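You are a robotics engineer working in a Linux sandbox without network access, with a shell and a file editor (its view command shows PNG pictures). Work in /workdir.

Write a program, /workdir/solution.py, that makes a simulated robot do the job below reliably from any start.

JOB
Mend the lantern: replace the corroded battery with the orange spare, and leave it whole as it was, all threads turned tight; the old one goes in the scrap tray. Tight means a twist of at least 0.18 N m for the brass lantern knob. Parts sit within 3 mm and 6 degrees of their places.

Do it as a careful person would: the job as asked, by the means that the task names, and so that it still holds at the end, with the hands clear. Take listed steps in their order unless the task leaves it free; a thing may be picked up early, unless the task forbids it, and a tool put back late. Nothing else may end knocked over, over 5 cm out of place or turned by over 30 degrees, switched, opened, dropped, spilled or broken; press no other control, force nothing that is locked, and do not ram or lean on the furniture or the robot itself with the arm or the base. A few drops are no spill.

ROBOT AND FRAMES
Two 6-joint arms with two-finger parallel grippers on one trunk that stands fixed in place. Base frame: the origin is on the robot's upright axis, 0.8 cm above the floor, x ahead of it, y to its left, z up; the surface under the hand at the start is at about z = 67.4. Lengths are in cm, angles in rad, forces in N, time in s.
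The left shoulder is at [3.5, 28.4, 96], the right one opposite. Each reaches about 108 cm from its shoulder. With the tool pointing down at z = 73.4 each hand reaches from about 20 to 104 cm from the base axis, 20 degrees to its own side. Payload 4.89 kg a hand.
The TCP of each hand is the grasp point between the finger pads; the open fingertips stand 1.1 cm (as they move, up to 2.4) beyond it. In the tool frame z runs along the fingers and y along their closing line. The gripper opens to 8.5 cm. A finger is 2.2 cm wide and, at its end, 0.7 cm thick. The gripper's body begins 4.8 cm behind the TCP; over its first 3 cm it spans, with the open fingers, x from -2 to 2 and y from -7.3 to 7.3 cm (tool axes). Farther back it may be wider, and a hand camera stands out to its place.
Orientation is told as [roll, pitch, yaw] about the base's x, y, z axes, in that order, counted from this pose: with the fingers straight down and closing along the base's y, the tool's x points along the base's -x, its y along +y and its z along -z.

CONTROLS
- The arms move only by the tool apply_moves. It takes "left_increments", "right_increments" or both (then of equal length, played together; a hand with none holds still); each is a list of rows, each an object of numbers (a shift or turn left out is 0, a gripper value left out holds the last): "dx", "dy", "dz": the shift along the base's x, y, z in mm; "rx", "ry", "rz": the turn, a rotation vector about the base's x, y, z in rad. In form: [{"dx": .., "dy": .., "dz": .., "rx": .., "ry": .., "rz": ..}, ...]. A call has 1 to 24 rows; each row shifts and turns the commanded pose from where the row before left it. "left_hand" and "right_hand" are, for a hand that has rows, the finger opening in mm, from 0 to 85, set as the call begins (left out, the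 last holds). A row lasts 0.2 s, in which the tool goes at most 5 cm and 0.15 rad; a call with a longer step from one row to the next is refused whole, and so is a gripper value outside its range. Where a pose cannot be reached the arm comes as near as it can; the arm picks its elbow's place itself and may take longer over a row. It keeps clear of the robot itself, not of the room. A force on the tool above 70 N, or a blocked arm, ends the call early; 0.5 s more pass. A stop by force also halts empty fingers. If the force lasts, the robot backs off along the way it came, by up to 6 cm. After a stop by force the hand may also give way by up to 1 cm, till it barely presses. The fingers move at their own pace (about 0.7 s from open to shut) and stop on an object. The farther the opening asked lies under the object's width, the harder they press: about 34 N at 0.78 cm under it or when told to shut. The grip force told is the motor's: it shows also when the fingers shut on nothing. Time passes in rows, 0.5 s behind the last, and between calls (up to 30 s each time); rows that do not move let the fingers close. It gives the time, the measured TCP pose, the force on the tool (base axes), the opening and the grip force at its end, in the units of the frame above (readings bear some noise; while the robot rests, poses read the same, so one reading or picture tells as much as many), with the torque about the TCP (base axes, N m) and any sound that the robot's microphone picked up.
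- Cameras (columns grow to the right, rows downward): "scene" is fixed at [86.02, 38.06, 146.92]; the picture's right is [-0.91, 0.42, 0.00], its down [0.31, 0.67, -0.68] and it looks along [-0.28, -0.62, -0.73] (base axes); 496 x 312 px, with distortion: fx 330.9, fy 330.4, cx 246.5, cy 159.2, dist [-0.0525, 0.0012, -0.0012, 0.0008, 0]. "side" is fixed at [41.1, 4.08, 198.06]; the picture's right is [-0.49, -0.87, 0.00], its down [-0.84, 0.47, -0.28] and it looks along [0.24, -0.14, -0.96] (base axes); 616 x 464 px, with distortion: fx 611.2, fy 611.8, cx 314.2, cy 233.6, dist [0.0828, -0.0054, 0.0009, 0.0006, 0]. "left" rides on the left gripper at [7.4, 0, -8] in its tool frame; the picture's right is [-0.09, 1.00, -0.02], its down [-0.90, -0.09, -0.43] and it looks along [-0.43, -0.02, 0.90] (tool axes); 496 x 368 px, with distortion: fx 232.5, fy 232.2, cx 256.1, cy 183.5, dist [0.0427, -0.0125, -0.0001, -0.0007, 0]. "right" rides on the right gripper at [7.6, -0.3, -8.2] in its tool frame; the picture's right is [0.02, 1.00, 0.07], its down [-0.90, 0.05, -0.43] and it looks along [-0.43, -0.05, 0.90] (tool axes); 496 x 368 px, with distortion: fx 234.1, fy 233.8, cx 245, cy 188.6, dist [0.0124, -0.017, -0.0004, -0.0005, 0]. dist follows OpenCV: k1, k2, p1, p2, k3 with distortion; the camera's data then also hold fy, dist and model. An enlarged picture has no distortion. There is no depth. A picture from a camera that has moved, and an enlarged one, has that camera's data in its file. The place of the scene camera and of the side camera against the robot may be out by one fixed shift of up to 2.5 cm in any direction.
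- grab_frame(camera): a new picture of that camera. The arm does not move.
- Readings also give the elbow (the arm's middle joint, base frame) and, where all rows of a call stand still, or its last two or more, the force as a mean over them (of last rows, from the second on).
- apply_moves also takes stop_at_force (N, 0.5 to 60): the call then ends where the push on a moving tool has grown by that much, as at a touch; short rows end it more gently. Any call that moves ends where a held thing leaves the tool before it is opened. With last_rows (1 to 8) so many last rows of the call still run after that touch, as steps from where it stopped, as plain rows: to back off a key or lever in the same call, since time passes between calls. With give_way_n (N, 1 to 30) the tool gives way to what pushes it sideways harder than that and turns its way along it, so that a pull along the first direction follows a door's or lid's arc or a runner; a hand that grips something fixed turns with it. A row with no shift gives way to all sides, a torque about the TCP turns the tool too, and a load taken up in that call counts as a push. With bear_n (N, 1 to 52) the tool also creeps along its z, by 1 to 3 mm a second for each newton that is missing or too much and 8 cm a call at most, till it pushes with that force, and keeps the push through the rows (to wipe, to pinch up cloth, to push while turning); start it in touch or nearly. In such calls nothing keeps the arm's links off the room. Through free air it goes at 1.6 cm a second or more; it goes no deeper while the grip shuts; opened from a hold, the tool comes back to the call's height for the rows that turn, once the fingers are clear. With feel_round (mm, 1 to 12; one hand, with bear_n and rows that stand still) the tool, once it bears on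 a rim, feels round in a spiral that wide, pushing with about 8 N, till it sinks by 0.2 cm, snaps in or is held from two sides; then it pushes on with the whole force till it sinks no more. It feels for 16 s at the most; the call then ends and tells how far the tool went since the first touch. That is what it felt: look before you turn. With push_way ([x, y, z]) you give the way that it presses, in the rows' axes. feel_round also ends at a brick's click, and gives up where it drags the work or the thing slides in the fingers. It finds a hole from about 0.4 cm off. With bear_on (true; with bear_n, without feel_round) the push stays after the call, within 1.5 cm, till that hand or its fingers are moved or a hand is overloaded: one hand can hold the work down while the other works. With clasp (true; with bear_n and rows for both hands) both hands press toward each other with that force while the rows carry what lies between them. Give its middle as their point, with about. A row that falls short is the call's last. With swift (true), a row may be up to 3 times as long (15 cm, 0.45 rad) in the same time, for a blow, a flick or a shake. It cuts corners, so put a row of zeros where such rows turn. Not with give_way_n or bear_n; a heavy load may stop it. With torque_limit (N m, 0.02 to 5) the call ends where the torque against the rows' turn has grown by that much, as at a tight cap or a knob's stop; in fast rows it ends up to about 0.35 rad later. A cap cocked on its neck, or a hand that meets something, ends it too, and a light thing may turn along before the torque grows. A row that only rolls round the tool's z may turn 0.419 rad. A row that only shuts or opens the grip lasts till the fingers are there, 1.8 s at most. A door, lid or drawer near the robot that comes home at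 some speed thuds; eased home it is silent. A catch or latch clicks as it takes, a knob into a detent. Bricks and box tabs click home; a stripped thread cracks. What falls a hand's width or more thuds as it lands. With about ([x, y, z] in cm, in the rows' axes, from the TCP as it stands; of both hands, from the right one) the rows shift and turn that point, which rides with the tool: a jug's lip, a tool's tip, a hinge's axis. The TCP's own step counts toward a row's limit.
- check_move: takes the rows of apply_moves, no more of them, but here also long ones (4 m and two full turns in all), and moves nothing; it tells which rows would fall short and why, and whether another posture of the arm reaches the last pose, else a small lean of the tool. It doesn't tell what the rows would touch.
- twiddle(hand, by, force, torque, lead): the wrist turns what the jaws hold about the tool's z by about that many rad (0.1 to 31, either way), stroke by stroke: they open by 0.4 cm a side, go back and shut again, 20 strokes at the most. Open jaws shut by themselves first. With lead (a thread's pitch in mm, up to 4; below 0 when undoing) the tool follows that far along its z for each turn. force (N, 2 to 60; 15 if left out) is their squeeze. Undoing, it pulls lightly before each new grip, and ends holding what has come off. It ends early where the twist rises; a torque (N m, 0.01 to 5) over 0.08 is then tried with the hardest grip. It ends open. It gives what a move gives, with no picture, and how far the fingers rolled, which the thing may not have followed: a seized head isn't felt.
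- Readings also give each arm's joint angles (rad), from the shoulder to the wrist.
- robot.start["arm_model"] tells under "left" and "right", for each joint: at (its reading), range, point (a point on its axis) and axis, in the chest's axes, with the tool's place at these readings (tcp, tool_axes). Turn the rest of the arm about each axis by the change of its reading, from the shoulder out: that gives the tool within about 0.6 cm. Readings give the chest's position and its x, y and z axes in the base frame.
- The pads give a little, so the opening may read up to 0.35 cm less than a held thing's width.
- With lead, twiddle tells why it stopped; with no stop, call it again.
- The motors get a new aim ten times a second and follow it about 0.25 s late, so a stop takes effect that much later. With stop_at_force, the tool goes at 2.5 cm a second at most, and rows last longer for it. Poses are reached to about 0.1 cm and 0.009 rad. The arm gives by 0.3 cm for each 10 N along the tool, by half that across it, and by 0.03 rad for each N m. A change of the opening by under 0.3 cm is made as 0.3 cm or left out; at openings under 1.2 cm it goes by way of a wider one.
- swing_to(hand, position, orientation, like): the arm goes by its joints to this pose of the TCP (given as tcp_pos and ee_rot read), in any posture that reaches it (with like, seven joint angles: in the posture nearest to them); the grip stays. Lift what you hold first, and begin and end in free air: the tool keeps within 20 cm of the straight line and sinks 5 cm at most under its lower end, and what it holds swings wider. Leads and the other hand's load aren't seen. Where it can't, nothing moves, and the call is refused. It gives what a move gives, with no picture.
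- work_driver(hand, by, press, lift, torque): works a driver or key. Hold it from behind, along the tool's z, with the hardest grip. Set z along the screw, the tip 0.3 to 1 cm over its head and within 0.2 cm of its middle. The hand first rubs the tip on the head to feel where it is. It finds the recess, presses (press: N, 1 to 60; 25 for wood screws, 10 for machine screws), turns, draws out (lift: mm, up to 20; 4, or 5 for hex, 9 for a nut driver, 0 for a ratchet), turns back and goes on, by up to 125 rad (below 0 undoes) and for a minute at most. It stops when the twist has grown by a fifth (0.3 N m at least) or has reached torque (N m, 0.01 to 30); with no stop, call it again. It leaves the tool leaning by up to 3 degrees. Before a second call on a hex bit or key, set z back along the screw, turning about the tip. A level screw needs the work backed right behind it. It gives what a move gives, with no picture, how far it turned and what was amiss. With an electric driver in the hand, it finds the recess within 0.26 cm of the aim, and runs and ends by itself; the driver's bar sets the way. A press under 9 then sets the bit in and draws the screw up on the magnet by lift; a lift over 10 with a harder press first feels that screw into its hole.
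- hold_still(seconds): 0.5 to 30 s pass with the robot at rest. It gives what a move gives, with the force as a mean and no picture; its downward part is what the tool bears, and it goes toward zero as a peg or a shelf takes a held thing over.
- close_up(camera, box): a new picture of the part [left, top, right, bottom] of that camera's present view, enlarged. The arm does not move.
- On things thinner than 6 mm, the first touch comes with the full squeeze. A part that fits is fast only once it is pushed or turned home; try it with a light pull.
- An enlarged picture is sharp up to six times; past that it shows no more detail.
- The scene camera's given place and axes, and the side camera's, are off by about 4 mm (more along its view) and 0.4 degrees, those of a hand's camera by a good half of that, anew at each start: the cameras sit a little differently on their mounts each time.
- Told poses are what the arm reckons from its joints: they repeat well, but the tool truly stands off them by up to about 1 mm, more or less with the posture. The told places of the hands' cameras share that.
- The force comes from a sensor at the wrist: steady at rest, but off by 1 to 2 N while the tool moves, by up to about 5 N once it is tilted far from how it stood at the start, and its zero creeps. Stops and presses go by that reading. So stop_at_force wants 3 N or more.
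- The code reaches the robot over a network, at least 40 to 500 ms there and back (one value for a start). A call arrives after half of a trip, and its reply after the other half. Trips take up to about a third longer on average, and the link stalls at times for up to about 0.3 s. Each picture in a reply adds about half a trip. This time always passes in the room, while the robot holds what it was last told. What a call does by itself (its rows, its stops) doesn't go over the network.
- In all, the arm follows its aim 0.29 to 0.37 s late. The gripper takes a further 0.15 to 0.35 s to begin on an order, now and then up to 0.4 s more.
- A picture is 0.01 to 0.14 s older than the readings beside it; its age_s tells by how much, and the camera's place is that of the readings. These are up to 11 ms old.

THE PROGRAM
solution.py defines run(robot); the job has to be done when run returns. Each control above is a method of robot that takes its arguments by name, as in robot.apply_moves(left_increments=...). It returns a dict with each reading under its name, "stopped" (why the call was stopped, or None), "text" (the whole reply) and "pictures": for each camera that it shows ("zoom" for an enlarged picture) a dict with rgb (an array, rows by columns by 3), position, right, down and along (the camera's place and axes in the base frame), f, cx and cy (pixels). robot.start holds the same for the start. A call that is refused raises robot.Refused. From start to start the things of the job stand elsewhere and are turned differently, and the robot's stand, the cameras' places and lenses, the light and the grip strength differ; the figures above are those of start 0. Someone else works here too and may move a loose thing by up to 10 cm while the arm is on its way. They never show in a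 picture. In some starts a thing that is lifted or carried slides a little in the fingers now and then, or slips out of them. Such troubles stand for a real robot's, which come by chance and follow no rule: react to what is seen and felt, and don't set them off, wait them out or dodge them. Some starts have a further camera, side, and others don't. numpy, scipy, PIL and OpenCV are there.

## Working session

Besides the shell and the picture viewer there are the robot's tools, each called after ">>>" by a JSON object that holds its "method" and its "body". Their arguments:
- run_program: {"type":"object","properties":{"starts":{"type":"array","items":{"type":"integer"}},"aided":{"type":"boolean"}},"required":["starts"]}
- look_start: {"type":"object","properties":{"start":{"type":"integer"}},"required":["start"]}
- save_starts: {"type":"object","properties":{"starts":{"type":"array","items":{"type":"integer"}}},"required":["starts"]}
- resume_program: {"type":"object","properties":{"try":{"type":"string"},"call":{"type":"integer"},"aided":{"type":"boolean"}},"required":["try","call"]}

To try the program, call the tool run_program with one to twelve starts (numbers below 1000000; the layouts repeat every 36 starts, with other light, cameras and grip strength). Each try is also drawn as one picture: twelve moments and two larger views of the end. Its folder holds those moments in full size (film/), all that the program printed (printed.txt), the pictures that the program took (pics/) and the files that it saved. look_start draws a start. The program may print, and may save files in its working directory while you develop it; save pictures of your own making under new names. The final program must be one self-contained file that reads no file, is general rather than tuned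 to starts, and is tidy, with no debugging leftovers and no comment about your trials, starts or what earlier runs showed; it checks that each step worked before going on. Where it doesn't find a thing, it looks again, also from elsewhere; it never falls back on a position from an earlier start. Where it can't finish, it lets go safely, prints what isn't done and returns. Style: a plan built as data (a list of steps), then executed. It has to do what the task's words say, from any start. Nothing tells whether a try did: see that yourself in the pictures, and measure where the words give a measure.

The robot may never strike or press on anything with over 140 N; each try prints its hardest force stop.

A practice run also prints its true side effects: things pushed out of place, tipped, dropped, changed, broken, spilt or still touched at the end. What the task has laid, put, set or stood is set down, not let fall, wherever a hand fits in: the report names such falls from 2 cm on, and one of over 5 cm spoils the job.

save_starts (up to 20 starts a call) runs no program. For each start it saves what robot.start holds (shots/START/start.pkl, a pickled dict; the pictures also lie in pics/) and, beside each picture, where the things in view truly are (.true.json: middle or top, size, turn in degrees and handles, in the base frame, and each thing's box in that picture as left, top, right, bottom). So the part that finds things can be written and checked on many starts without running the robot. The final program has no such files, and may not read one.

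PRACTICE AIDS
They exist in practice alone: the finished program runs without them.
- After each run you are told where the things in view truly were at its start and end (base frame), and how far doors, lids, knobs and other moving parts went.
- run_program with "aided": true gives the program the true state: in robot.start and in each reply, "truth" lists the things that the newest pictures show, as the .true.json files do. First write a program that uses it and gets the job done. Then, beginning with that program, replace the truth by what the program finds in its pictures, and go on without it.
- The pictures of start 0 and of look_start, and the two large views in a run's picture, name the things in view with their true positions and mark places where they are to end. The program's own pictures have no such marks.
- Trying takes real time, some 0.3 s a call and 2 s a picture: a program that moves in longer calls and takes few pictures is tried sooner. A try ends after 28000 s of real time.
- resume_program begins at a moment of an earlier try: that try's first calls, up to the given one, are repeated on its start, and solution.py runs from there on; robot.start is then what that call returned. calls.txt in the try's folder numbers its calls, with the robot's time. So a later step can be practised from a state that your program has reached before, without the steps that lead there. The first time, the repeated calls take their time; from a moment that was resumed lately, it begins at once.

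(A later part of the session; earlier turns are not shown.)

```bash
cd /workdir && sed -n 1,380p job.py
```

```text
# ---------------------------------------------------------------- the lantern's build
# These are proportions: the lantern's true width and height are measured, and scale them.

FOOT = [Drum(4.5, 0.0, 0.85)]
SOCKET = [Drum(0.845, -0.4, 1.67)]
POLE = Drum(0.25, 4.9, 4.9)
CELL_HEAD = [Drum(0.63, 1.67, 4.75), POLE]
GREY_CELL = [Drum(0.63, 0.0, 4.75, hue="grey"), POLE]
ORANGE_CELL = [Drum(0.63, 0.0, 3.85, hue="orange"), Drum(0.63, 3.85, 4.75), POLE]
GLOBE = [Drum(2.5, 0.0, 6.8, clear=True), Drum(2.3, 0.0, 6.8, clear=True)]
HOOD = [Drum(2.6, 0.54, 2.1), Drum(2.38, 2.1, 2.1), Drum(1.15, 2.1, 2.1), Drum(0.31, 2.1, 2.1)]
KNOB = [Drum(1.08, 0.0, 1.34, dome=0.42)]
LANTERN = FOOT + [drum.raised(7.6) for drum in HOOD[:2]] + [drum.raised(9.8) for drum in KNOB]
HOOD_TOP = 9.7
SOCKET_OFFSET = 1.22
HOLDER_PLATE = 1.2


@dataclass(eq=False)
class Part:
    """A piece that comes off the lantern or goes onto it."""
    name: str
    drums: list
    grip: float        # how far below its top the fingertips take it
    seat: float        # the height of its underside when it is set on the lantern
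    entry: float       # how far it sinks from where it meets the lantern to its seat
    sure: float        # the likeness from which it counts as seen
    seated: bool = True
    body: Body = None
    seat_yaw: float = None
    rest_yaw: float = None

    @property
    def is_cell(self):
        return POLE in self.drums

    def grip_point(self, yaw, lean):
        """The TCP at which a tool in this attitude holds the part."""
        body, fingers = self.body, attitude(yaw, lean)[:, 2]
        above_middle = max(body.height / 2 - self.grip * body.scale[2] + 0.8, 0.4)
        tips = body.middle + above_middle * (body.axis if body.axis[2] > -0.5 else UP) + 0.8 * fingers
        tips[2] = max(tips[2], body.underside[2] + 0.2 + 1.1 * abs(np.sin(lean)))
        return tips - tip_reach(2 * body.radius) * fingers


# ---------------------------------------------------------------- the work

WORKPLACE = np.array([82.0, 3.0, 68.0])
WORKPLACE_REACH = (32.0, 68.0)
HAND_BALLS = np.array([(7.5, 0, -8.5, 3.0), (0, 0, -12, 4.5), (0, 0, -20, 5.5), (0, 0, -28, 7.5)]
                      + [(0, side * y, z, radius) for side in (-1, 1)
                         for y, z, radius in ((5.3, -6, 2.3), (4.5, -2, 1.7), (3.3, 1.2, 1.2))])
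REACHING_LEAN = 0.35
RIGHTING_LEAN = 0.5
TRAY_TILT = 0.85
ARM_GIVE = np.array([0.012, 0.012, 0.05])
SQUEEZE = 0.8
ROUND_KNOB = 3.3
STROKE = 2.78
TWIST_AIM = 0.27
TWIST_ENOUGH = 0.21


class Job:
    """What is known of the workplace, and the handgrips of the repair."""

    def __init__(self, robot):
        readings = dict(robot.start)
        self.arms = [Arm(robot, side, readings) for side in ("left", "right")]
        self.arm = self.worker = self.helper = None
        self.parts = {part.name: part for part in (
            Part("knob", KNOB, grip=1.2, seat=10.25, entry=0.75, sure=0.33),
            Part("hood", HOOD, grip=1.35, seat=7.6, entry=3.4, sure=0.28),
            Part("globe", GLOBE, grip=2.5, seat=1.4, entry=0.8, sure=0.16),
            Part("old battery", GREY_CELL, grip=2.3, seat=2.6, entry=1.67, sure=0.24),
            Part("spare", ORANGE_CELL, grip=2.3, seat=2.6, entry=1.67, sure=0.24, seated=False))}
        self.held = self.hold = None
        self.views = []
        self.table = self.lantern = self.portrait = self.home = self.socket = self.tray = self.relay = None
        self.bad_spots = []

    # ------------------------------------------------------------ moving about

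    @property
    def travel_height(self):
        """The TCP's height at which the fingers and what they hold pass over the lantern."""
        below = max(2.4, np.linalg.norm(self.hold.base)) if self.held else 2.4
        return self.lantern.base[2] + self.lantern.height + 1.2 + below

    def travel(self, point, yaw, lean=0.0):
        """Rises, crosses over everything with the tool upright and ends above the point."""
        arm = self.arm
        start, goal = (at_height(end, max(end[2], self.travel_height)) for end in (arm.aim, point))
        rows = arm.rows_to(start, pace=1.2 if self.held else 3.0) + still(1) if start[2] > arm.aim[2] else []
        if arm.lean:
            rows += arm.rows_to(arm.within_reach(start), lean=0.0)
        over = arm.within_reach(goal)
        rows += arm.rows_to(over, arm.yaw + arm.bearing(over) - arm.bearing(arm.aim), pace=3.0) + arm.rows_to(yaw=yaw)
        if lean:
            rows += arm.rows_to(goal, lean=lean, pace=3.0)
        arm.play(rows, None if self.held or arm.opening > 8.0 else WIDE_OPEN)

    def withdraw(self, arm):
        arm.go(np.array([48.0, np.copysign(48.0, arm.base[1]), self.table.z + 32]), 0.0, 0.0)

    def stand_clear(self):
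        if self.arm:
            self.travel(self.arm.aim, self.arm.bearing(self.arm.aim))
            self.withdraw(self.arm)

    def use(self, arm):
        if arm is not self.arm:
            self.stand_clear()
            self.arm = arm

    def standing(self, but=None):
        """The bodies on the table that a hand has to keep clear of."""
        return [self.lantern] + [part.body for part in self.parts.values()
                                 if part.body and not part.seated and part not in (but, self.held)]

    def stance(self, tcp_for, leans, liked=None, yaws=None, avoid=None):
        """The roomiest (TCP, yaw, lean) that the arm reaches, with the first lean that has any, or None."""
        arm, avoid = self.arm, self.standing() if avoid is None else avoid
        for lean in leans:
            bearing = arm.bearing(tcp_for(0.0, 0.0))
            near = bearing if liked is None else liked
            options = []
            for yaw in near + np.arange(-40, 41) * 0.14 if yaws is None else yaws:
                point = tcp_for(yaw, lean)
                above = at_height(point, self.travel_height + (0.0 if self.held else 2.5))
                if abs(yaw - bearing) > ROLL_LIMIT - 0.05 or min(arm.slack(p, yaw, lean) for p in (point, above)) < 0.4:
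                    continue
                balls = point + HAND_BALLS[:, :3] @ attitude(yaw, lean).T
                room = min([2.0] + [np.min(np.hypot((apart(balls, body.middle) - min(body.radius, 3.0)).clip(0),
                                                    (balls[:, 2] - body.base[2] - body.height).clip(0)) - HAND_BALLS[:, 3])
                                    for body in avoid])
                if room > -0.5:
                    options.append((room - 0.3 * abs(yaw - near), yaw))
            if options:
                yaw = max(options)[1]
                return tcp_for(yaw, lean), yaw, lean
        return None

    def free_spots(self, shared):
        """Bare spots of the table that the working hand reaches, or both hands; the handiest come first."""
        spots = self.table.grid[::3, ::3].reshape(-1, 3) * [1, 1, 0] + self.lantern.base * UP
        inset, room = (self.table.read(chart, spots) for chart in (self.table.inset, self.table.room))
        taken = [(self.lantern.base, 10.5), (self.tray, 11.0)] + [(body.middle, 8.5) for body in self.standing()]
        taken += [(spot, 7.5) for spot in self.bad_spots + ([] if shared or self.relay is None else [self.relay])]
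        margin = np.min([inset - 4.5, room - 4.5] + [apart(spots, place) - gap for place, gap in taken], axis=0)
        cost = apart(spots, self.lantern.base) - 1.5 * inset.clip(0, 12) - 30 * margin.clip(max=0)
        for spot in spots[margin > -1.5][np.argsort(cost[margin > -1.5])]:
            above = spot + 20 * UP
            if self.worker.slack(above) > 1.0 and (
                    not shared or self.helper.slack(above, self.helper.bearing(spot), REACHING_LEAN) > 1.0):
                yield spot

    # ------------------------------------------------------------ looking

    def look_at(self, point, size, yaw, height=0.0, shift=0.0):
        """A picture of the point from above it, or from as near as the arm gets."""
        z = max(self.travel_height, self.table.z + height)
        vantage = self.arm.within_reach(at_height(point + shift, z))
        bearing = self.arm.bearing(vantage)
        self.travel(vantage, np.clip(yaw, bearing - STROKE, bearing + STROKE))
        return self.arm.look(point, size)

    def survey(self):
        """Looks along the table with both hands, from a little farther out each time."""
        x = 62.0 + len(self.views)
        stations = [(self.arms[1], y) for y in (-2, -20, -38, -56)] + [(self.arms[0], y) for y in (62, 44, 26, 8)]
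        self.arms[0].go(np.array([x, 62.0, 110.0]), 0.0, 0.25)
        for arm, y in stations:
            arm.go(np.array([x, y, 110.0]), 0.0, 0.25, WIDE_OPEN if arm.opening < 8.0 else None)
            self.views.append(arm.look(np.array([x + 17, y, WORKPLACE[2]]), 50.0))
        self.table = Table(self.views[-8:], WORKPLACE, WORKPLACE_REACH)
        usual = Body(LANTERN, np.zeros(3), np.array([1.0, 1.0, 0.95]))
        likeness, self.lantern = next(likely_places([usual], self.views[-8:], self.table.grid, self.table.inset > 0, 1))
        tray = self.table.find_tray(self.views)
        if likeness < 0.27 or not tray:
            raise Trouble(f"the {'lantern' if tray else 'scrap tray'} is not in sight")
        self.tray = tray[0]
        self.helper, self.worker = sorted(self.arms, key=lambda arm: arm.slack(self.lantern.base + 19 * UP))
        self.withdraw(self.helper)
        self.arm = self.worker

    def find_foot(self, yaw):
        """Looks at the lantern with the hand at this yaw, following it if it has been moved. Gives the view."""
        for turn in (0.0, 1.5, -1.5):
            foot = replace(self.lantern, drums=FOOT)
            view = self.look_at(foot.base + (4.0 if self.held else 5.5) * UP, 15.0, yaw)
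            likeness, foot = foot.best_near(view, 1.5)
            if likeness > 0.28:
                self.lantern.base = fit_place([(view, foot)]).base
                return view
            view = self.look_at(foot.base, 36.0, self.arm.bearing(foot.base) + turn, height=28.0)
            likeness, foot = foot.best_near(view, 15.0)
            if likeness > 0.25:
                self.lantern.base = foot.base
        raise Trouble("the lantern is not in sight")

    def measure_lantern(self):
        """Measures the lantern, and the hand camera with it, from five sides."""
        arm = self.arm
        bearing = arm.bearing(self.lantern.base)
        views = [self.find_foot(bearing)]
        for turn, shift, height in ((0.0, -5.0, 21.0), (1.6, 6.0, 18.0), (-1.9, 0.0, 17.0), (-STROKE, 0.0, 0.0)):
            yaw = bearing + turn
            views.append(self.look_at(self.lantern.base + 6.5 * UP, 14.0, yaw, height, shift * heading(yaw)))
        seen = calibrate(views, self.lantern)
        if min(seen.best_near(view, 0.1)[0] for view in views) < 0.35:
            arm.mount_error = np.zeros(6)
            raise Trouble("the views of the lantern disagree")
        self.lantern, self.portrait = replace(seen), (views, seen)

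    def feel_lantern(self):
        """Touches the hood on both sides of the knob, and corrects the measures by the height felt."""
        arm, lantern = self.arm, self.lantern
        self.find_foot(arm.bearing(lantern.base) - STROKE)
        touch = lantern.base + (HOOD_TOP * lantern.scale[2] + tip_reach(ROUND_KNOB)) * UP
        arm.go(touch + 2.2 * UP, opening=ROUND_KNOB, pace=1.0)
        if not arm.feel_down(touch[2] - 0.8) or arm.position[2] > touch[2] + 0.7:
            raise Trouble("the hood was not felt where it was seen")
        top = arm.position[2] - tip_reach(ROUND_KNOB)
        felt = calibrate(*self.portrait, lambda body: [100 * (body.base[2] + HOOD_TOP * body.scale[2] - top)])
        self.lantern = replace(felt, base=at_height(lantern.base, felt.base[2]))

    def find_socket(self, view, filled):
        """Finds the cell socket's offset from the lantern's axis."""
        socket = replace(self.seat(self.parts["hood"]), drums=SOCKET + CELL_HEAD * filled)
        socket.base[2] = self.lantern.base[2] + self.parts["spare"].seat * socket.scale[2]
        ring = np.array([[socket.base + SOCKET_OFFSET * socket.scale[0] * heading(a) for a in np.arange(0, 6.28, 0.04)]])
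        likeness, socket = replace(socket, base=ring[0, socket.likeness(view, ring).argmax()]).best_near(view, 0.25)
        if likeness < 0.2:
            raise Trouble("the battery socket is not in sight")
        self.socket = at_height(fit_place([(view, socket)]).base - self.lantern.base, 0.0)

    def seat(self, part):
        """The part's body when it is set on the lantern."""
        base = self.lantern.base + part.seat * self.lantern.scale[2] * UP
        return Body(part.drums, base + self.socket if part.is_cell else base, self.lantern.scale)

    def seat_yaws(self, part):
        """The yaws at which the hand may work at the part's seat: a cell's fingers must pass beside the rod."""
        if not part.is_cell:
            return None
        return np.arctan2(-self.socket[1], -self.socket[0]) + np.pi * np.arange(-2, 3)

    def sight_seat(self, part):
        """Looks at the part's seat from the side that the hand will work from. Gives the view."""
        bearing = self.arm.bearing(self.lantern.base)
        if not part.is_cell:
            return self.find_foot(bearing if part.seat_yaw is None else part.seat_yaw)
        for _ in range(3):
            view = self.find_foot(bearing if self.socket is None else self.socket_yaw)
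            self.find_socket(view, part.seated)
            part.seat_yaw = self.socket_yaw
            if abs(part.seat_yaw - self.arm.yaw) < 0.4:
                break
        return view

    @property
    def socket_yaw(self):
        """The yaw that has the camera on the socket's side of the rod or, failing that, opposite."""
        bearing = self.arm.bearing(self.lantern.base)
        roll = wrap(np.arctan2(-self.socket[1], -self.socket[0]) - bearing)
        return bearing + (roll if abs(roll) < STROKE - 0.1 else wrap(roll + np.pi))

    def sight_knob(self, yaw):
        """The likeness of the knob on the rod, and the gap that it leaves above the hood."""
        view = self.find_foot(yaw)
        gaps = np.arange(0.0, 1.2, 0.03)
        bases = self.lantern.base + np.outer(HOOD_TOP * self.lantern.scale[2] + gaps, UP)
        return max(zip(self.seat(self.parts["knob"]).likeness(view, bases[None])[0], gaps))

    def seen_seated(self, part):
        if part.drums == KNOB:
            return self.sight_knob(self.arm.yaw)[0] > part.sure
        view = self.sight_seat(part)
        if part.is_cell:
            return replace(self.seat(part), drums=CELL_HEAD).best_near(view, 0.25)[0] > 0.2
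        return self.seat(part).best_near(view, 0.25)[0] > part.sure

    def confirm(self, part, guesses, yaw=None):
        """Looks closely from two sides; the guess that both views bear out best becomes the part's body."""
        middle = guesses[0].middle
        bearing = self.arm.bearing(middle)
        if yaw is None or self.arm.slack(at_height(middle, self.travel_height)) < 0.4:
            yaw = bearing + 0.7
        views = [self.look_at(middle, 7.0 + guesses[0].height * 0.8, side)
                 for side in (yaw - np.copysign(1.4, yaw - bearing), yaw)]
        results = []
        for guess in guesses:
            (first, one), (second, other) = (guess.best_near(view, 1.5) for view in views)
            results.append(((first + second) / 2 - 0.15 * max(apart(one.base, other.base) - 0.2, 0.0), one, other))
        likeness, *bodies = max(results, key=lambda result: result[0])
        if likeness > part.sure:
            part.body = fit_place(list(zip(views, bodies)))
        return likeness > part.sure

    def variants(self, body):
        """The body on the table and on something low, and a little turned if it is lying."""
        tilt, turn = np.arccos(body.axis[2].clip(-1, 1)), np.arctan2(body.axis[1], body.axis[0])
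        turns = turn + np.linspace(-0.15, 0.15, 7) if abs(body.axis[2]) < 0.5 else [0.0]
        return [body.resting(at_height(body.middle, self.lantern.base[2] + rise * body.scale[2]), tilt, turn)
                for rise in (0.0, HOLDER_PLATE) for turn in turns]

    def arm_for(self, point):
        """The working hand if it reaches the point when it leans, else the hand that is nearer."""
        above = at_height(point, self.travel_height + 3.0)
        if self.worker.slack(above, self.worker.bearing(point), 0.45) > 1.0:
            return self.worker
        return max(self.arms, key=lambda arm: arm.slack(above))

    def search(self, part):
        """Combs the table round the part's last place for it, standing, lying or upside down."""
        last = part.body.middle
        tilts = [(0.0, 0.0)] + [(np.pi, 0.0)] * (part.drums != GLOBE)
        tilts += [(np.pi / 2, turn) for turn in np.arange(0, np.pi * (1 if part.drums == GLOBE else 2), 0.17)]
        postures = [part.body.resting(np.zeros(3), *tilt) for tilt in tilts]
        spots = plan_grid(at_height(last, self.lantern.base[2]), 33.0, 16.0).reshape(-1, 3)
        for spot in sorted(spots, key=lambda spot: apart(spot, last)):
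            grid = plan_grid(spot, 9.0, 0.15)
            allowed = (self.table.read(self.table.inset, grid) > 0) & (apart(grid, self.lantern.base) > 2.5)
            if part.drums != ORANGE_CELL:
                allowed &= (self.table.read(self.table.room, grid) > 0.5) | (apart(grid, self.lantern.base) < 8.0)
            for body in self.standing(but=part)[1:]:
                allowed &= apart(grid, body.middle) > body.radius + 0.5
            if allowed.mean() < 0.1 or self.arm_for(spot).slack(spot + 20 * UP) < -14.0:
                continue
            self.use(self.arm_for(spot))
            view = self.look_at(spot + UP, 26.0, self.arm.bearing(spot), height=22.0)
            for likeness, guess in likely_places(postures, [view], grid, allowed, 2):
                if likeness > 0.75 * part.sure and self.confirm(part, self.variants(guess)):
                    return
        raise Trouble(f"the {part.name} is not to be found")

    def find_spare(self):
        spare = self.parts["spare"]
        upright = Body(ORANGE_CELL, HOLDER_PLATE * self.lantern.scale[2] * UP, self.lantern.scale)
        grid = plan_grid(self.lantern.base, (22.0, 45.0), 0.15)
        nearness = (self.table.read(self.table.inset, grid) > 0) * (1 - apart(grid, self.lantern.base) / 100)
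        for _, guess in likely_places([upright], self.views[-8:], grid, nearness * (apart(grid, self.lantern.base) > 6), 4):
            if self.arm_for(guess.base).slack(guess.base + 15 * UP) > -14.0:
                self.use(self.arm_for(guess.base))
                if self.confirm(spare, self.variants(guess)):
                    break
        else:
            spare.body = upright.resting(self.lantern.base)
            self.search(spare)
        self.relay = next(self.free_spots(shared=True), None)

    # ------------------------------------------------------------ taking and leaving

    def grip_stance(self, part):
        """The stance in which the hand in use can take the part where it is, or None."""
        body, yaws = part.body, None
        leans = (0.0, 0.2) * (self.arm is self.worker) + (REACHING_LEAN, 0.5, 0.7)
        if part.seated:
            return self.stance(part.grip_point, leans, part.seat_yaw, self.seat_yaws(part), self.standing()[1:])
        if body.axis[2] < 0.5:
            leans = [RIGHTING_LEAN]
        if abs(body.axis[2]) < 0.5:
            bearing = self.arm.bearing(body.middle)
            yaws = [bearing + np.clip(wrap(np.arctan2(-body.axis[1], -body.axis[0]) - bearing), -2.72, 2.72)]
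        return self.stance(part.grip_point, leans, part.rest_yaw, yaws, self.standing(but=part))

    def locate(self, part):
        """Makes sure of the part's place just before it is taken."""
        if part.seated:
            self.sight_seat(part)
            part.body = self.seat(part)
            return
        stance = self.grip_stance(part)
        if not self.confirm(part, [part.body], stance[1] if stance else None):
            self.search(part)

    def grasp(self, part, point, yaw, lean):
```

```bash
cd /workdir && sed -n 381,900p job.py; cat dev.py; cat build.sh
```

```text
        arm, width = self.arm, 2 * part.body.radius
        self.travel(point, yaw, lean)
        arm.go(point + (part.grip + 0.8) * UP, opening=width + (1.0 if part.seated and part.is_cell else 1.8), pace=2.0)
        if not arm.feel_down(point[2], force=5.0, pace=0.5) or arm.position[2] < point[2] + part.grip / 2:
            arm.trim()
            arm.grip(width - SQUEEZE)
        self.check_grip(part)

    def check_grip(self, part):
        if abs(self.arm.opening - 2 * part.body.radius) > 0.35:
            self.let_go()
            part.seated = part.seated and self.seen_seated(part)
            raise Trouble(f"the fingers missed the {part.name}")

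    def note_held(self, part, body):
        """Notes the body's place in the tool's frame; the fingers have centred it between them."""
        arm = self.arm
        if part.seated:
            part.seat_yaw = arm.yaw
        self.held, part.seated = part, False
        self.hold = replace(body, base=(body.base - arm.position) @ arm.axes * [1, 0, 1], axes=arm.aim_axes.T @ body.axes)

    def carried(self, point, axes):
        """The held body with the tool in this pose."""
        return replace(self.hold, base=point + axes @ self.hold.base, axes=axes @ self.hold.axes)

    @property
    def upright_lean(self):
        """The tool's lean at which the held part is upright."""
        return round(float(np.arctan2(-self.hold.axis[0], -self.hold.axis[2])), 6)

    def still_holding(self):
        return abs(self.arm.opening - 2 * self.hold.radius) < 0.4

    def take(self, part, taker=None):
        """Gets the part into the hand, after standing it up or having it passed over if need be."""
        taker = taker or self.worker
        for _ in range(5):
            if self.held is part:
                return
            self.use(taker if taker is self.helper or part.seated else self.arm_for(part.body.middle))
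            self.locate(part)
            stance = self.grip_stance(part)
            if not stance:
                if self.arm is self.arm_for(part.body.middle):
                    break
                continue
            self.grasp(part, *stance)
            self.note_held(part, part.body)
            if self.arm is not taker or self.upright_lean and taker is self.worker:
                self.set_down(shared=self.arm is not self.worker)
        if self.held is not part:
            raise Trouble(f"the {part.name} cannot be got at")

    def let_go(self, gap=1.4):
        """Opens the fingers a little and lifts them clear."""
        arm, self.held = self.arm, None
        arm.play(arm.rows_to(at_height(arm.aim, max(arm.aim[2], self.travel_height)), pace=2.0), arm.opening + gap)

    def lower(self, point, yaw, lean):
        """Carries the held part over and lowers it till it touches. Tells how far above the point it stopped."""
        arm = self.arm
        self.travel(point, yaw, lean)
        arm.go(point + 3.0 * UP, pace=2.0)
        touched = arm.feel_down(point[2] + 1.0, force=6.0, pace=0.5) or arm.feel_down(point[2] - 1.5, 3.0, 0.15)
        if not self.still_holding():
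            raise Trouble(f"the {self.held.name} has slipped out")
        return arm.position[2] - point[2] if touched else -np.inf

    def set_down(self, shared=False):
        """Stands the held part on a free spot; one that was upside down is laid on its side."""
        part, lying = self.held, abs(self.upright_lean) > np.pi / 2
        lean = RIGHTING_LEAN - np.pi / 2 if lying else self.upright_lean
        for spot in self.free_spots(shared):
            stance = self.stance(lambda *tilt: spot - self.carried(np.zeros(3), attitude(*tilt)).underside, [lean])
            if stance:
                break
        else:
            raise Trouble(f"there is no room for the {part.name}")
        if abs(self.lower(*stance)) > 1.3:
            self.bad_spots.append(spot)
            raise Trouble(f"the {part.name} did not meet the table")
        body = self.carried(self.arm.position, self.arm.axes)
        part.body = body.resting(at_height(body.middle, spot[2]), lying * np.pi / 2, np.arctan2(*body.axis[1::-1]))
        part.rest_yaw = self.arm.yaw if not lean and not shared else None
        self.let_go()

    def recover(self):
        """After trouble, frees the hand: sets down what it holds, or notes where that was lost."""
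        if not self.arm:
            return
        self.arm.play(still(3))
        if self.held and self.still_holding():
            self.set_down(shared=self.arm is not self.worker)
            return
        lost = self.held
        if lost:
            place = self.carried(self.arm.position, self.arm.axes).base
            lost.body = self.hold.resting(at_height(place, self.lantern.base[2]))
        self.let_go()
        if lost and apart(lost.body.base, self.lantern.base) < 3.0:
            lost.seated = self.seen_seated(lost)

    # ------------------------------------------------------------ the steps of the repair

    def carry_lantern(self, goal):
        """Carries the closed lantern by its hood to the goal, just above the table."""
        arm, hood = self.arm, self.parts["hood"]
        self.locate(hood)
        yaw, way = arm.bearing(goal), at_height(goal - self.lantern.base, 0.0)
        self.grasp(hood, hood.grip_point(yaw, REACHING_LEAN), yaw, REACHING_LEAN)
        for step in (0.9 * UP, way, -0.9 * UP):
            arm.go(arm.aim + step, pace=0.4)
        self.lantern.base = self.lantern.base + way
        self.let_go()

    def draw_near(self):
        """Brings the lantern nearer if it stands too far out for the upright tool."""
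        place = self.lantern.base
        slack = self.arm.slack(place + 20 * UP)
        if slack < 1.8:
            self.home = place if self.home is None else self.home
            self.carry_lantern(place - (3.0 - slack) * heading(self.arm.bearing(place)))

    def put_back(self):
        if self.home is not None and apart(self.home, self.lantern.base) > 3.0:
            self.carry_lantern(self.home)

    def knob_grip(self):
        """The TCP at which the fingers hold the screwed-down knob and just clear the hood."""
        return self.lantern.base + (HOOD_TOP * self.lantern.scale[2] + 0.5 + tip_reach(2.2)) * UP

    def reach_knob(self, knob, roll):
        """Brings the open fingers round the knob on the rod, with the wrist rolled so far. Gives the knob's gap."""
        self.use(self.worker)
        arm = self.arm
        _, gap = self.sight_knob(arm.bearing(self.lantern.base) + roll)
        knob.body = self.seat(knob)
        grip = self.knob_grip() + max(gap - 0.1, 0.0) * UP
        arm.go(grip + 1.5 * UP, opening=ROUND_KNOB, pace=2.0)
        if arm.feel_down(grip[2], force=5.0, pace=0.5):
            raise Trouble("the fingers met something on their way to the knob")
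        arm.trim()
        return gap

    def unscrew(self, knob):
        """Undoes the knob stroke by stroke till a light pull lifts it; a push keeps the lantern from turning."""
        if not knob.seated:
            return
        self.reach_knob(knob, -STROKE)
        arm = self.arm
        arm.play(still(3))
        grip, first_yaw, idle = arm.aim, arm.yaw, arm.force[2]
        for stroke in range(14):
            press = 1.3 if stroke == 0 else 0.3
            arm.play(arm.rows_to(grip - press * UP) + still(1) + arm.rows_to(yaw=first_yaw + 2 * STROKE), opening=0.0)
            level = at_height(grip, arm.position[2])
            for pull in (0.25, 0.55):
                arm.play(arm.rows_to(level + pull * UP) + still(2))
                self.check_grip(knob)
                if arm.force[2] - idle < -2.0:
                    break
            else:
                self.note_held(knob, replace(knob.body, base=knob.body.base + (arm.position[2] - level[2]) * UP))
                return
            arm.go(level)
            grip = grip + 0.08 * UP
            arm.play(arm.rows_to(yaw=first_yaw) + arm.rows_to(grip), opening=ROUND_KNOB)
        raise Trouble("the knob does not come off")

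    def put_aside(self, part):
        self.take(part)
        self.set_down()

    def sight_tray(self):
        """Looks at the tray, and round about if it has been moved. Tells whether a cell lies in it."""
        for turn, size, height in ((1.57, 24.0, 19.0), (-1.57, 44.0, 30.0), (0.0, 50.0, 34.0)):
            view = self.look_at(self.tray, size, self.arm.bearing(self.tray) + turn, height)
            found = self.table.find_tray([view])
            if found:
                self.tray = found[0]
                return found[1] > 2.5
        raise Trouble("the scrap tray is not in sight")

    def tray_stance(self):
        """The stance that rests the held cell aslant in the tray, so that it comes to lie in the middle."""
        def tcp_for(yaw, lean):
            cell = self.carried(np.zeros(3), attitude(yaw, lean))
            return at_height(self.tray, self.lantern.base[2] + 0.35) - cell.underside

        bearing = self.arm.bearing(self.tray)
        outward = bearing + np.copysign(STROKE - 0.05, self.arm.yaw - bearing)
        return self.stance(tcp_for, [self.upright_lean - TRAY_TILT], outward)

    def scrap(self, cell):
        if cell.seated or not self.sight_tray():
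            self.take(cell)
            if self.tray_stance():
                self.sight_tray()
            if not self.tray_stance():
                self.set_down(shared=True)
                self.take(cell, self.helper)
                self.sight_tray()
            stance = self.tray_stance()
            if not stance or abs(self.lower(*stance)) > 1.0:
                raise Trouble("the tray's floor was not reached")
            cell.body = self.hold.resting(self.tray)
            self.let_go(gap=1.8)
            if not self.sight_tray():
                raise Trouble(f"the {cell.name} is not in the tray")
        cell.body = None

    def refit(self, part):
        """Sets the part on its seat, trying a little to each side where it doesn't sink home."""
        self.take(part)
        self.sight_seat(part)
        arm, seat = self.arm, self.seat(part).base
        stance = self.stance(lambda *tilt: seat - attitude(*tilt) @ self.hold.base, [0.0],
                             part.seat_yaw, self.seat_yaws(part), self.standing()[1:])
        if not stance or not self.still_holding():
            raise Trouble(f"the {part.name} is not held so that it can be fitted")
        home, entry = stance[0], part.entry * self.lantern.scale[2]
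        self.travel(*stance)
        for x, y in ((0, 0), (1, 0), (-1, 0), (0, 1), (0, -1), (2, 0), (-2, 0)):
            arm.go(home + attitude(arm.yaw) @ [0.15 * x, 0.15 * y, -entry - 0.9], pace=2.0)
            arm.trim(self.hold.base)
            if self.sink(home[2], slack=min(0.6 * entry, 0.5)):
                break
        else:
            raise Trouble(f"the {part.name} does not go home")
        part.seated = True
        self.let_go(gap=1.0)
        if not self.seen_seated(part):
            raise Trouble(f"the {part.name} is not seen on its seat")

    def sink(self, z, slack):
        """Pushes lightly down, past a brief snag too. Tells whether the TCP came to rest near the height z."""
        arm = self.arm
        for _ in range(3):
            before = arm.position[2]
            arm.feel_down(z - 1.0, force=6.0, pace=0.25)
            if arm.position[2] < z + slack or arm.position[2] > before - 0.1:
                break
        return arm.position[2] < z + slack

    def screw_down(self, knob):
        """Runs the knob down and tightens it. One that doesn't go down to the hood is taken off again."""
        if not knob.seated:
            self.refit(knob)
        for _ in range(3):
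            self.run_down(knob)
            down = self.reach_knob(knob, STROKE) < 0.3
            if down and self.tighten():
                return
        if not down:
            self.unscrew(knob)
        raise Trouble("the knob does not get tight")

    def run_down(self, knob):
        """Turns the knob on, stroke by stroke, till it begins to bind."""
        self.reach_knob(knob, STROKE)
        arm, lowest = self.arm, self.knob_grip()
        first_yaw = arm.yaw
        for stroke in range(11):
            arm.go(arm.aim - (0.5 if stroke < 2 else 0.9) * UP, opening=0.0)
            self.check_grip(knob)
            binds = arm.play(arm.rows_to(yaw=first_yaw - 2 * STROKE, turn_pace=0.235), torque_limit=0.08)
            arm.go(at_height(lowest, arm.position[2]))
            grip = at_height(lowest, max(arm.position[2], lowest[2]))
            arm.play(arm.rows_to(grip) + arm.rows_to(yaw=first_yaw), opening=ROUND_KNOB)
            if binds:
                return

    def tighten(self):
        """Turns the knob in small steps, pressing the lantern onto the table. Tells whether it got tight."""
        arm = self.arm
        idle_twists = []
        for _ in range(3):
            arm.play(still(2))
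            idle_twists.append(arm.twist)
        grip, idle, twists = arm.aim, arm.force, [0.0]
        arm.play(arm.rows_to(grip - 1.2 * UP, pace=0.3) + still(2), opening=0.0)
        while twists[-1] < TWIST_AIM and arm.position[2] > self.knob_grip()[2] - 0.35:
            press = 30.0 + 90.0 * twists[-1]
            ease = np.clip((arm.force - idle - press * UP) * ARM_GIVE, -0.9, 0.3)
            arm.play(arm.rows_to(arm.aim + ease, pace=0.3) + arm.rows_to(yaw=arm.yaw - 0.08) + still(3))
            twists.append(arm.twist - np.mean(idle_twists))
            if len(twists) > 4 and twists[-1] < twists[-4] + 0.02:
                break
        arm.go(at_height(grip, arm.position[2]), pace=0.3)
        self.let_go()
        return twists[-1] >= TWIST_AIM or np.mean(twists[-3:]) > TWIST_ENOUGH

    def inspect(self):
        """Looks whether the lantern is whole and the old battery still lies in the tray."""
        view = self.find_foot(self.arm.bearing(self.lantern.base))
        if self.lantern.best_near(view, 0.2)[0] < 0.35:
            raise Trouble("the lantern does not look whole")
        if not self.sight_tray():
            raise Trouble("the old battery is not seen in the tray")


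# ---------------------------------------------------------------- the plan

PLAN = [
    ("find the table, the lantern and the tray", Job.survey, None),
    ("measure the lantern", Job.measure_lantern, None),
    ("bring the lantern within reach", Job.draw_near, None),
    ("feel the lantern's height", Job.feel_lantern, None),
    ("find the spare", Job.find_spare, None),
    ("unscrew the knob", Job.unscrew, "knob"),
    ("put the knob aside", Job.put_aside, "knob"),
    ("put the hood aside", Job.put_aside, "hood"),
    ("put the globe aside", Job.put_aside, "globe"),
    ("lay the old battery in the scrap tray", Job.scrap, "old battery"),
    ("put the spare in", Job.refit, "spare"),
    ("put the globe back", Job.refit, "globe"),
    ("put the hood back", Job.refit, "hood"),
    ("set the knob on the rod", Job.refit, "knob"),
    ("screw the knob tight", Job.screw_down, "knob"),
    ("stand the lantern where it was", Job.put_back, None),
    ("look the work over", Job.inspect, None),
    ("take the hands away", Job.stand_clear, None),
]
TRIES = 4


def attempt(action, on_trouble):
    """Tries an action a few times. Tells whether it worked in the end."""
    for _ in range(TRIES):
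        try:
            action()
            return True
        except Trouble as trouble:
            print(f"Trouble: {trouble}")
            if not on_trouble():
                break
    return False


def run(robot):
    job = Job(robot)

    def free_hand():
        return attempt(job.recover, lambda: True)

    for number, (_, step, name) in enumerate(PLAN):
        arguments = [job.parts[name]] if name else []
        if not attempt(lambda: step(job, *arguments), free_hand):
            attempt(job.stand_clear, lambda: True)
            print("Not done: " + "; ".join(what for what, _, _ in PLAN[number:]) + ".")
            return
    print("The lantern is mended.")


# ---- development hooks
import builtins, pickle, traceback, functools
_T={}; _C=[0,0]; _D=[0]
def _log(*a):
    with open('log.txt','a') as f: builtins.print(' '*_D[0]+' '.join(str(x) for x in a),file=f)
def _s(x):
    if isinstance(x,Part): return x.name
    if isinstance(x,Body): return 'B%s%s'%(x.base.round(2),'' if x.axis[2]>.999 else x.axis.round(2))
    if isinstance(x,Arm): return x.side
    if isinstance(x,View): return 'v%d'%x.n
    if isinstance(x,(tuple,list)): return '('+','.join(_s(y) for y in x[:4])+')'
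    if isinstance(x,np.ndarray): return str(x.round(2))
    if isinstance(x,(float,np.floating)): return '%.2f'%x
    return str(x)
class _Spy:
    def __init__(s,r): s.r=r; s.start=r.start; s.Refused=r.Refused
    def __getattr__(s,n):
        def f(**k):
            rep=getattr(s.r,n)(**k); _C[1]+=1
            for t in rep.get('truth',[]): _T[t['name']]=t
            if n=='apply_moves':
                h='left' if 'left_increments' in k else 'right'
                extra=[l[:16]+l[28:70] if l.startswith('stopped in') else l[:110] for l in rep['text'].split('\n') if not l.startswith(('left','right','chest','clock'))]
                _log('.',_C[1],rep['clock'],h[0],rep[h+'_tcp_pos'],rep[h+'_ee_rot'][1:],'F',rep[h+'_ft_force'],'T',rep[h+'_wrist_torque'][2],'w',rep[h+'_gripper_width'],*extra)
            return rep
        return f
_vi=View.__init__
def _vinit(self,pic,arm):
    _vi(self,pic,arm); self.n=_C[0]; _C[0]+=1
    pickle.dump(dict(pic=pic,side=arm.side,position=arm.position,axes=arm.axes,opening=arm.opening,truth=dict(_T),err=arm.mount_error),open('v%03d_%s.pkl'%(self.n,_TAG[-1]),'wb'))
View.__init__=_vinit
_TAG=['x']
def _wrap(cls,n,quiet=False):
    f=getattr(cls,n)
    @functools.wraps(f)
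    def g(self,*a,**k):
        if not quiet: _log('>',n,*map(_s,a)); _TAG.append(n+''.join('-'+x.name[:3] for x in a if isinstance(x,Part)))
        _D[0]+=1
        try: r=f(self,*a,**k)
        except Trouble as e: _log('!!',n,e); raise
        finally:
            _D[0]-=1
            if not quiet: _TAG.pop()
        if r is not None and not (quiet and _TAG[-1].endswith('_lantern') and a[1]>1): _log('<',n,*(map(_s,a) if quiet else ()),'=',_s(r))
        if n in('measure_lantern','feel_lantern'): _log('LANTERN',_s(self.lantern),self.lantern.scale.round(3),self.arm.mount_error.round(3),'table',_s(self.table.z))
        if n=='note_held': _log('HOLD',_s(self.hold),self.upright_lean)
        return r
    setattr(cls,n,g)
for _n in 'survey measure_lantern find_spare unscrew put_aside scrap refit screw_down tighten inspect search confirm seen_seated find_foot grasp set_down lower recover sight_tray sink take note_held feel_lantern draw_near put_back carry_lantern reach_knob run_down sight_knob'.split(): _wrap(Job,_n)
for _n in 'grip_stance tray_stance'.split(): _wrap(Job,_n,True)
_wrap(Body,'best_near',True); _wrap(Table,'find_tray',True)
_lp=likely_places
def likely_places(*a):
    for r in _lp(*a): _log('likely',_s(r)); yield r
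PLAN=[(w,getattr(Job,f.__name__),n) for w,f,n in PLAN]
_run=run
def run(robot):
    try: _run(_Spy(robot))
    except Exception: builtins.print(traceback.format_exc()[-700:])
#!/bin/sh
cd /workdir; cat core.py vision.py job.py "$@" > solution.py; python3 -c "import solution" && wc -l solution.py
```

```bash
cd /workdir; cat ed.py data2.py tl.py mkstart.py t13.py; ls runs shots | head -80
```

```text
class F:
    def __init__(s,n): s.n=n; s.s=open(n).read()
    def sub(s,a,b):
        assert s.s.count(a)==1,(s.s.count(a),a)
        s.s=s.s.replace(a,b)
    def block(s,start,end,new):
        assert s.s.count(start)==1,(s.s.count(start),start)
        i=s.s.index(start); j=s.s.index(end,i); s.s=s.s[:i]+new+s.s[j:]
    def save(s): open(s.n,'w').write(s.s)
import pickle,glob,types,re,numpy as np,cv2,time
exec(open('core.py').read()+open('vision.py').read()+open('job.py').read())
from mont import mont
from data import N,tbase,tscale,bright,draw
def ld(f):
    r=pickle.load(open(f,'rb')); d=f.rsplit('/',1)[0]
    err=r.get('err')
    if err is None:
        c=pickle.load(open(d+'/cal.pk','rb')); err=c[1] if c[0]==r['side'] else np.zeros(6)
    a=types.SimpleNamespace(mount_error=err,side=r['side'],position=r['position'],axes=r['axes'],opening=r['opening'])
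    v=View(r['pic'],a); v.truth=r['truth']; v.name=f[5:8]+'_'+f.split('start')[1][:-4]; return v
def crop(v,p,half,out=300,bodies=()):
    px=v.project(p); h=half/v.pixel_size(p); sc=out/2/h
    im=bright(v); M=np.array([[sc,0,out/2-sc*px[0]],[0,sc,out/2-sc*px[1]]])
    im=cv2.warpAffine(im,M,(out,out),flags=cv2.INTER_CUBIC)
    for b,c in zip(bodies,((0,255,0),(255,0,255),(255,255,0))):
        for q in b.trace(v,*b.outline(v))[0]: cv2.circle(im,tuple(int(x) for x in np.rint((M[:,:2]@q+M[:,2])*16)),12,c,-1,cv2.LINE_AA,4)
    return im
import sys,re,glob,pickle
from data import N
for d in sys.argv[1:]:
    print('\n==',d); on=False; t=0
    for l in open(d+'/log.txt'):
        if l.startswith('> screw_down'): on=True
        if not on: continue
        m=re.search(r'find_foot = v(\d+)',l)
        if m:
            T=pickle.load(open(glob.glob(d+'/v%03d_*'%int(m[1]))[0],'rb'))['truth']; k=[k for k in T[N['foot']] if 'yaw' in k or 'turn' in k][0]
            print('[',*('%s%.0f'%(n[0],T[N[n]][k]) for n in('foot','hood','knob')),']',end=' ')
        if '> tighten' in l: t=1
        if '< tighten' in l: t=0; print(l.split()[-1])
        m=re.search(r'F \[(.*?)\] T (\S+) w (\S+)',l)
        if m and t:
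            t+=1
            if t>4: print('%.0f:%s/%s'%(float(m[1].split(',')[2]),m[2].replace('0.','.'),m[3][2:]),end=' ')
        elif m and 'stopped' in l: print('stop',m[2],end=' ')
import sys,pickle,numpy as np
d=pickle.load(open(sys.argv[1],'rb')); d=dict(d); d.pop('text',None); d.pop('truth',None)
d['pictures']={h:{k:(v.tolist() if isinstance(v,np.ndarray) else v) for k,v in d['pictures'][h].items() if k!='rgb'} for h in('left','right')}
print('START0=',repr(d))
print('''for p in START0["pictures"].values():
    for k in ("position","right","down","along"): p[k]=np.array(p[k])
    p["rgb"]=np.zeros((368,496,3),np.uint8)''')
# lamp shade position: fit a cone silhouette to the dark region in both fixed cameras
from data2 import *
from scipy.stats import theilslopes
from scipy.optimize import minimize
for s in (0,3,7,8,14,15):
    st=pickle.load(open(f'shots/{s}/start.pkl','rb'))
    arms={}; vs=[]
    for f in sorted(glob.glob(f'runs/014_start{s}/v00[0-7]*')):
        v=ld(f); v.arm=arms.setdefault(v.arm.side,v.arm); vs.append(v)
    T=Table(vs,WORKPLACE,WORKPLACE_REACH); top=T.inset>0; cols=top.sum(0)>40
    x=T.grid[top.argmax(0),0,0][cols]; y=T.grid[0,cols,1]; m,c,*_=theilslopes(x,y,method='joint')
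    n=np.array([1,-m,0])/np.hypot(1,m); t=np.cross(UP,n); L=tbase(vs[-1],'foot'); o=np.array([c,0,L[2]])
    a=np.linspace(0,6.28,40); ring=np.c_[np.cos(a),np.sin(a),0*a]
    D={k:np.clip((0.45-st['pictures'][k]['rgb'][...,0]/np.percentile(st['pictures'][k]['rgb'][...,0],70))*4,-1,1) for k in('scene','side')}
    def cost(p):
        pts=np.r_[p[:3]+p[3]*ring,p[:3]+2.2*ring+12*UP]; e=0
        for k in D:
            P=st['pictures'][k]; q=(pts-P['position'])@np.c_[P['right'],P['down'],P['along']]; px=q[:,:2]/q[:,2:]*P['f']+[P['cx'],P['cy']]
            e-=(D[k]*cv2.fillConvexPoly(np.zeros(D[k].shape),cv2.convexHull(np.int32(px*16)),1,8,4)).sum()*(q[0,2]/P['f'])**2
        return e
    best=min((np.r_[L+n*(d-(L-o)@n)+t*l+h*UP,7.5] for d in range(36,52) for l in range(0,32,2) for h in range(30,48,2)),key=cost)
    print(s,'edge angle %.0f lantern depth %.1f spare %.1f tray %.1f | lamp depth %.1f left %.1f height %.1f'%(np.degrees(-np.arctan(m)),(L-o)@n,(tbase(vs[-1],'spare')-o)@n,(tbase(vs[-1],'tray')-o)@n,(best[:3]-o)@n,(best[:3]-L)@t,best[2]-L[2]),round(cost(best)), (np.array([95.5,46,0])-o)@n if s==3 else '')
runs:
002_start0
003_start0
004_start0
005_start0
006_start0
007_start0
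008_start0
009_start1
009_start2
010_start10
010_start11
010_start12
010_start13
010_start14
010_start3
010_start4
010_start5
010_start6
010_start7
010_start8
010_start9
011_start3
012_start3
013_start0
013_start1
013_start2
013_start4
014_start0
014_start14
014_start15
014_start16
014_start19
014_start2
014_start3
014_start4
014_start6
014_start7
014_start8
014_start9

shots:
0
1
10
11
12
13
14
15
16
17
18
19
2
3
4
5
6
7
8
9
```

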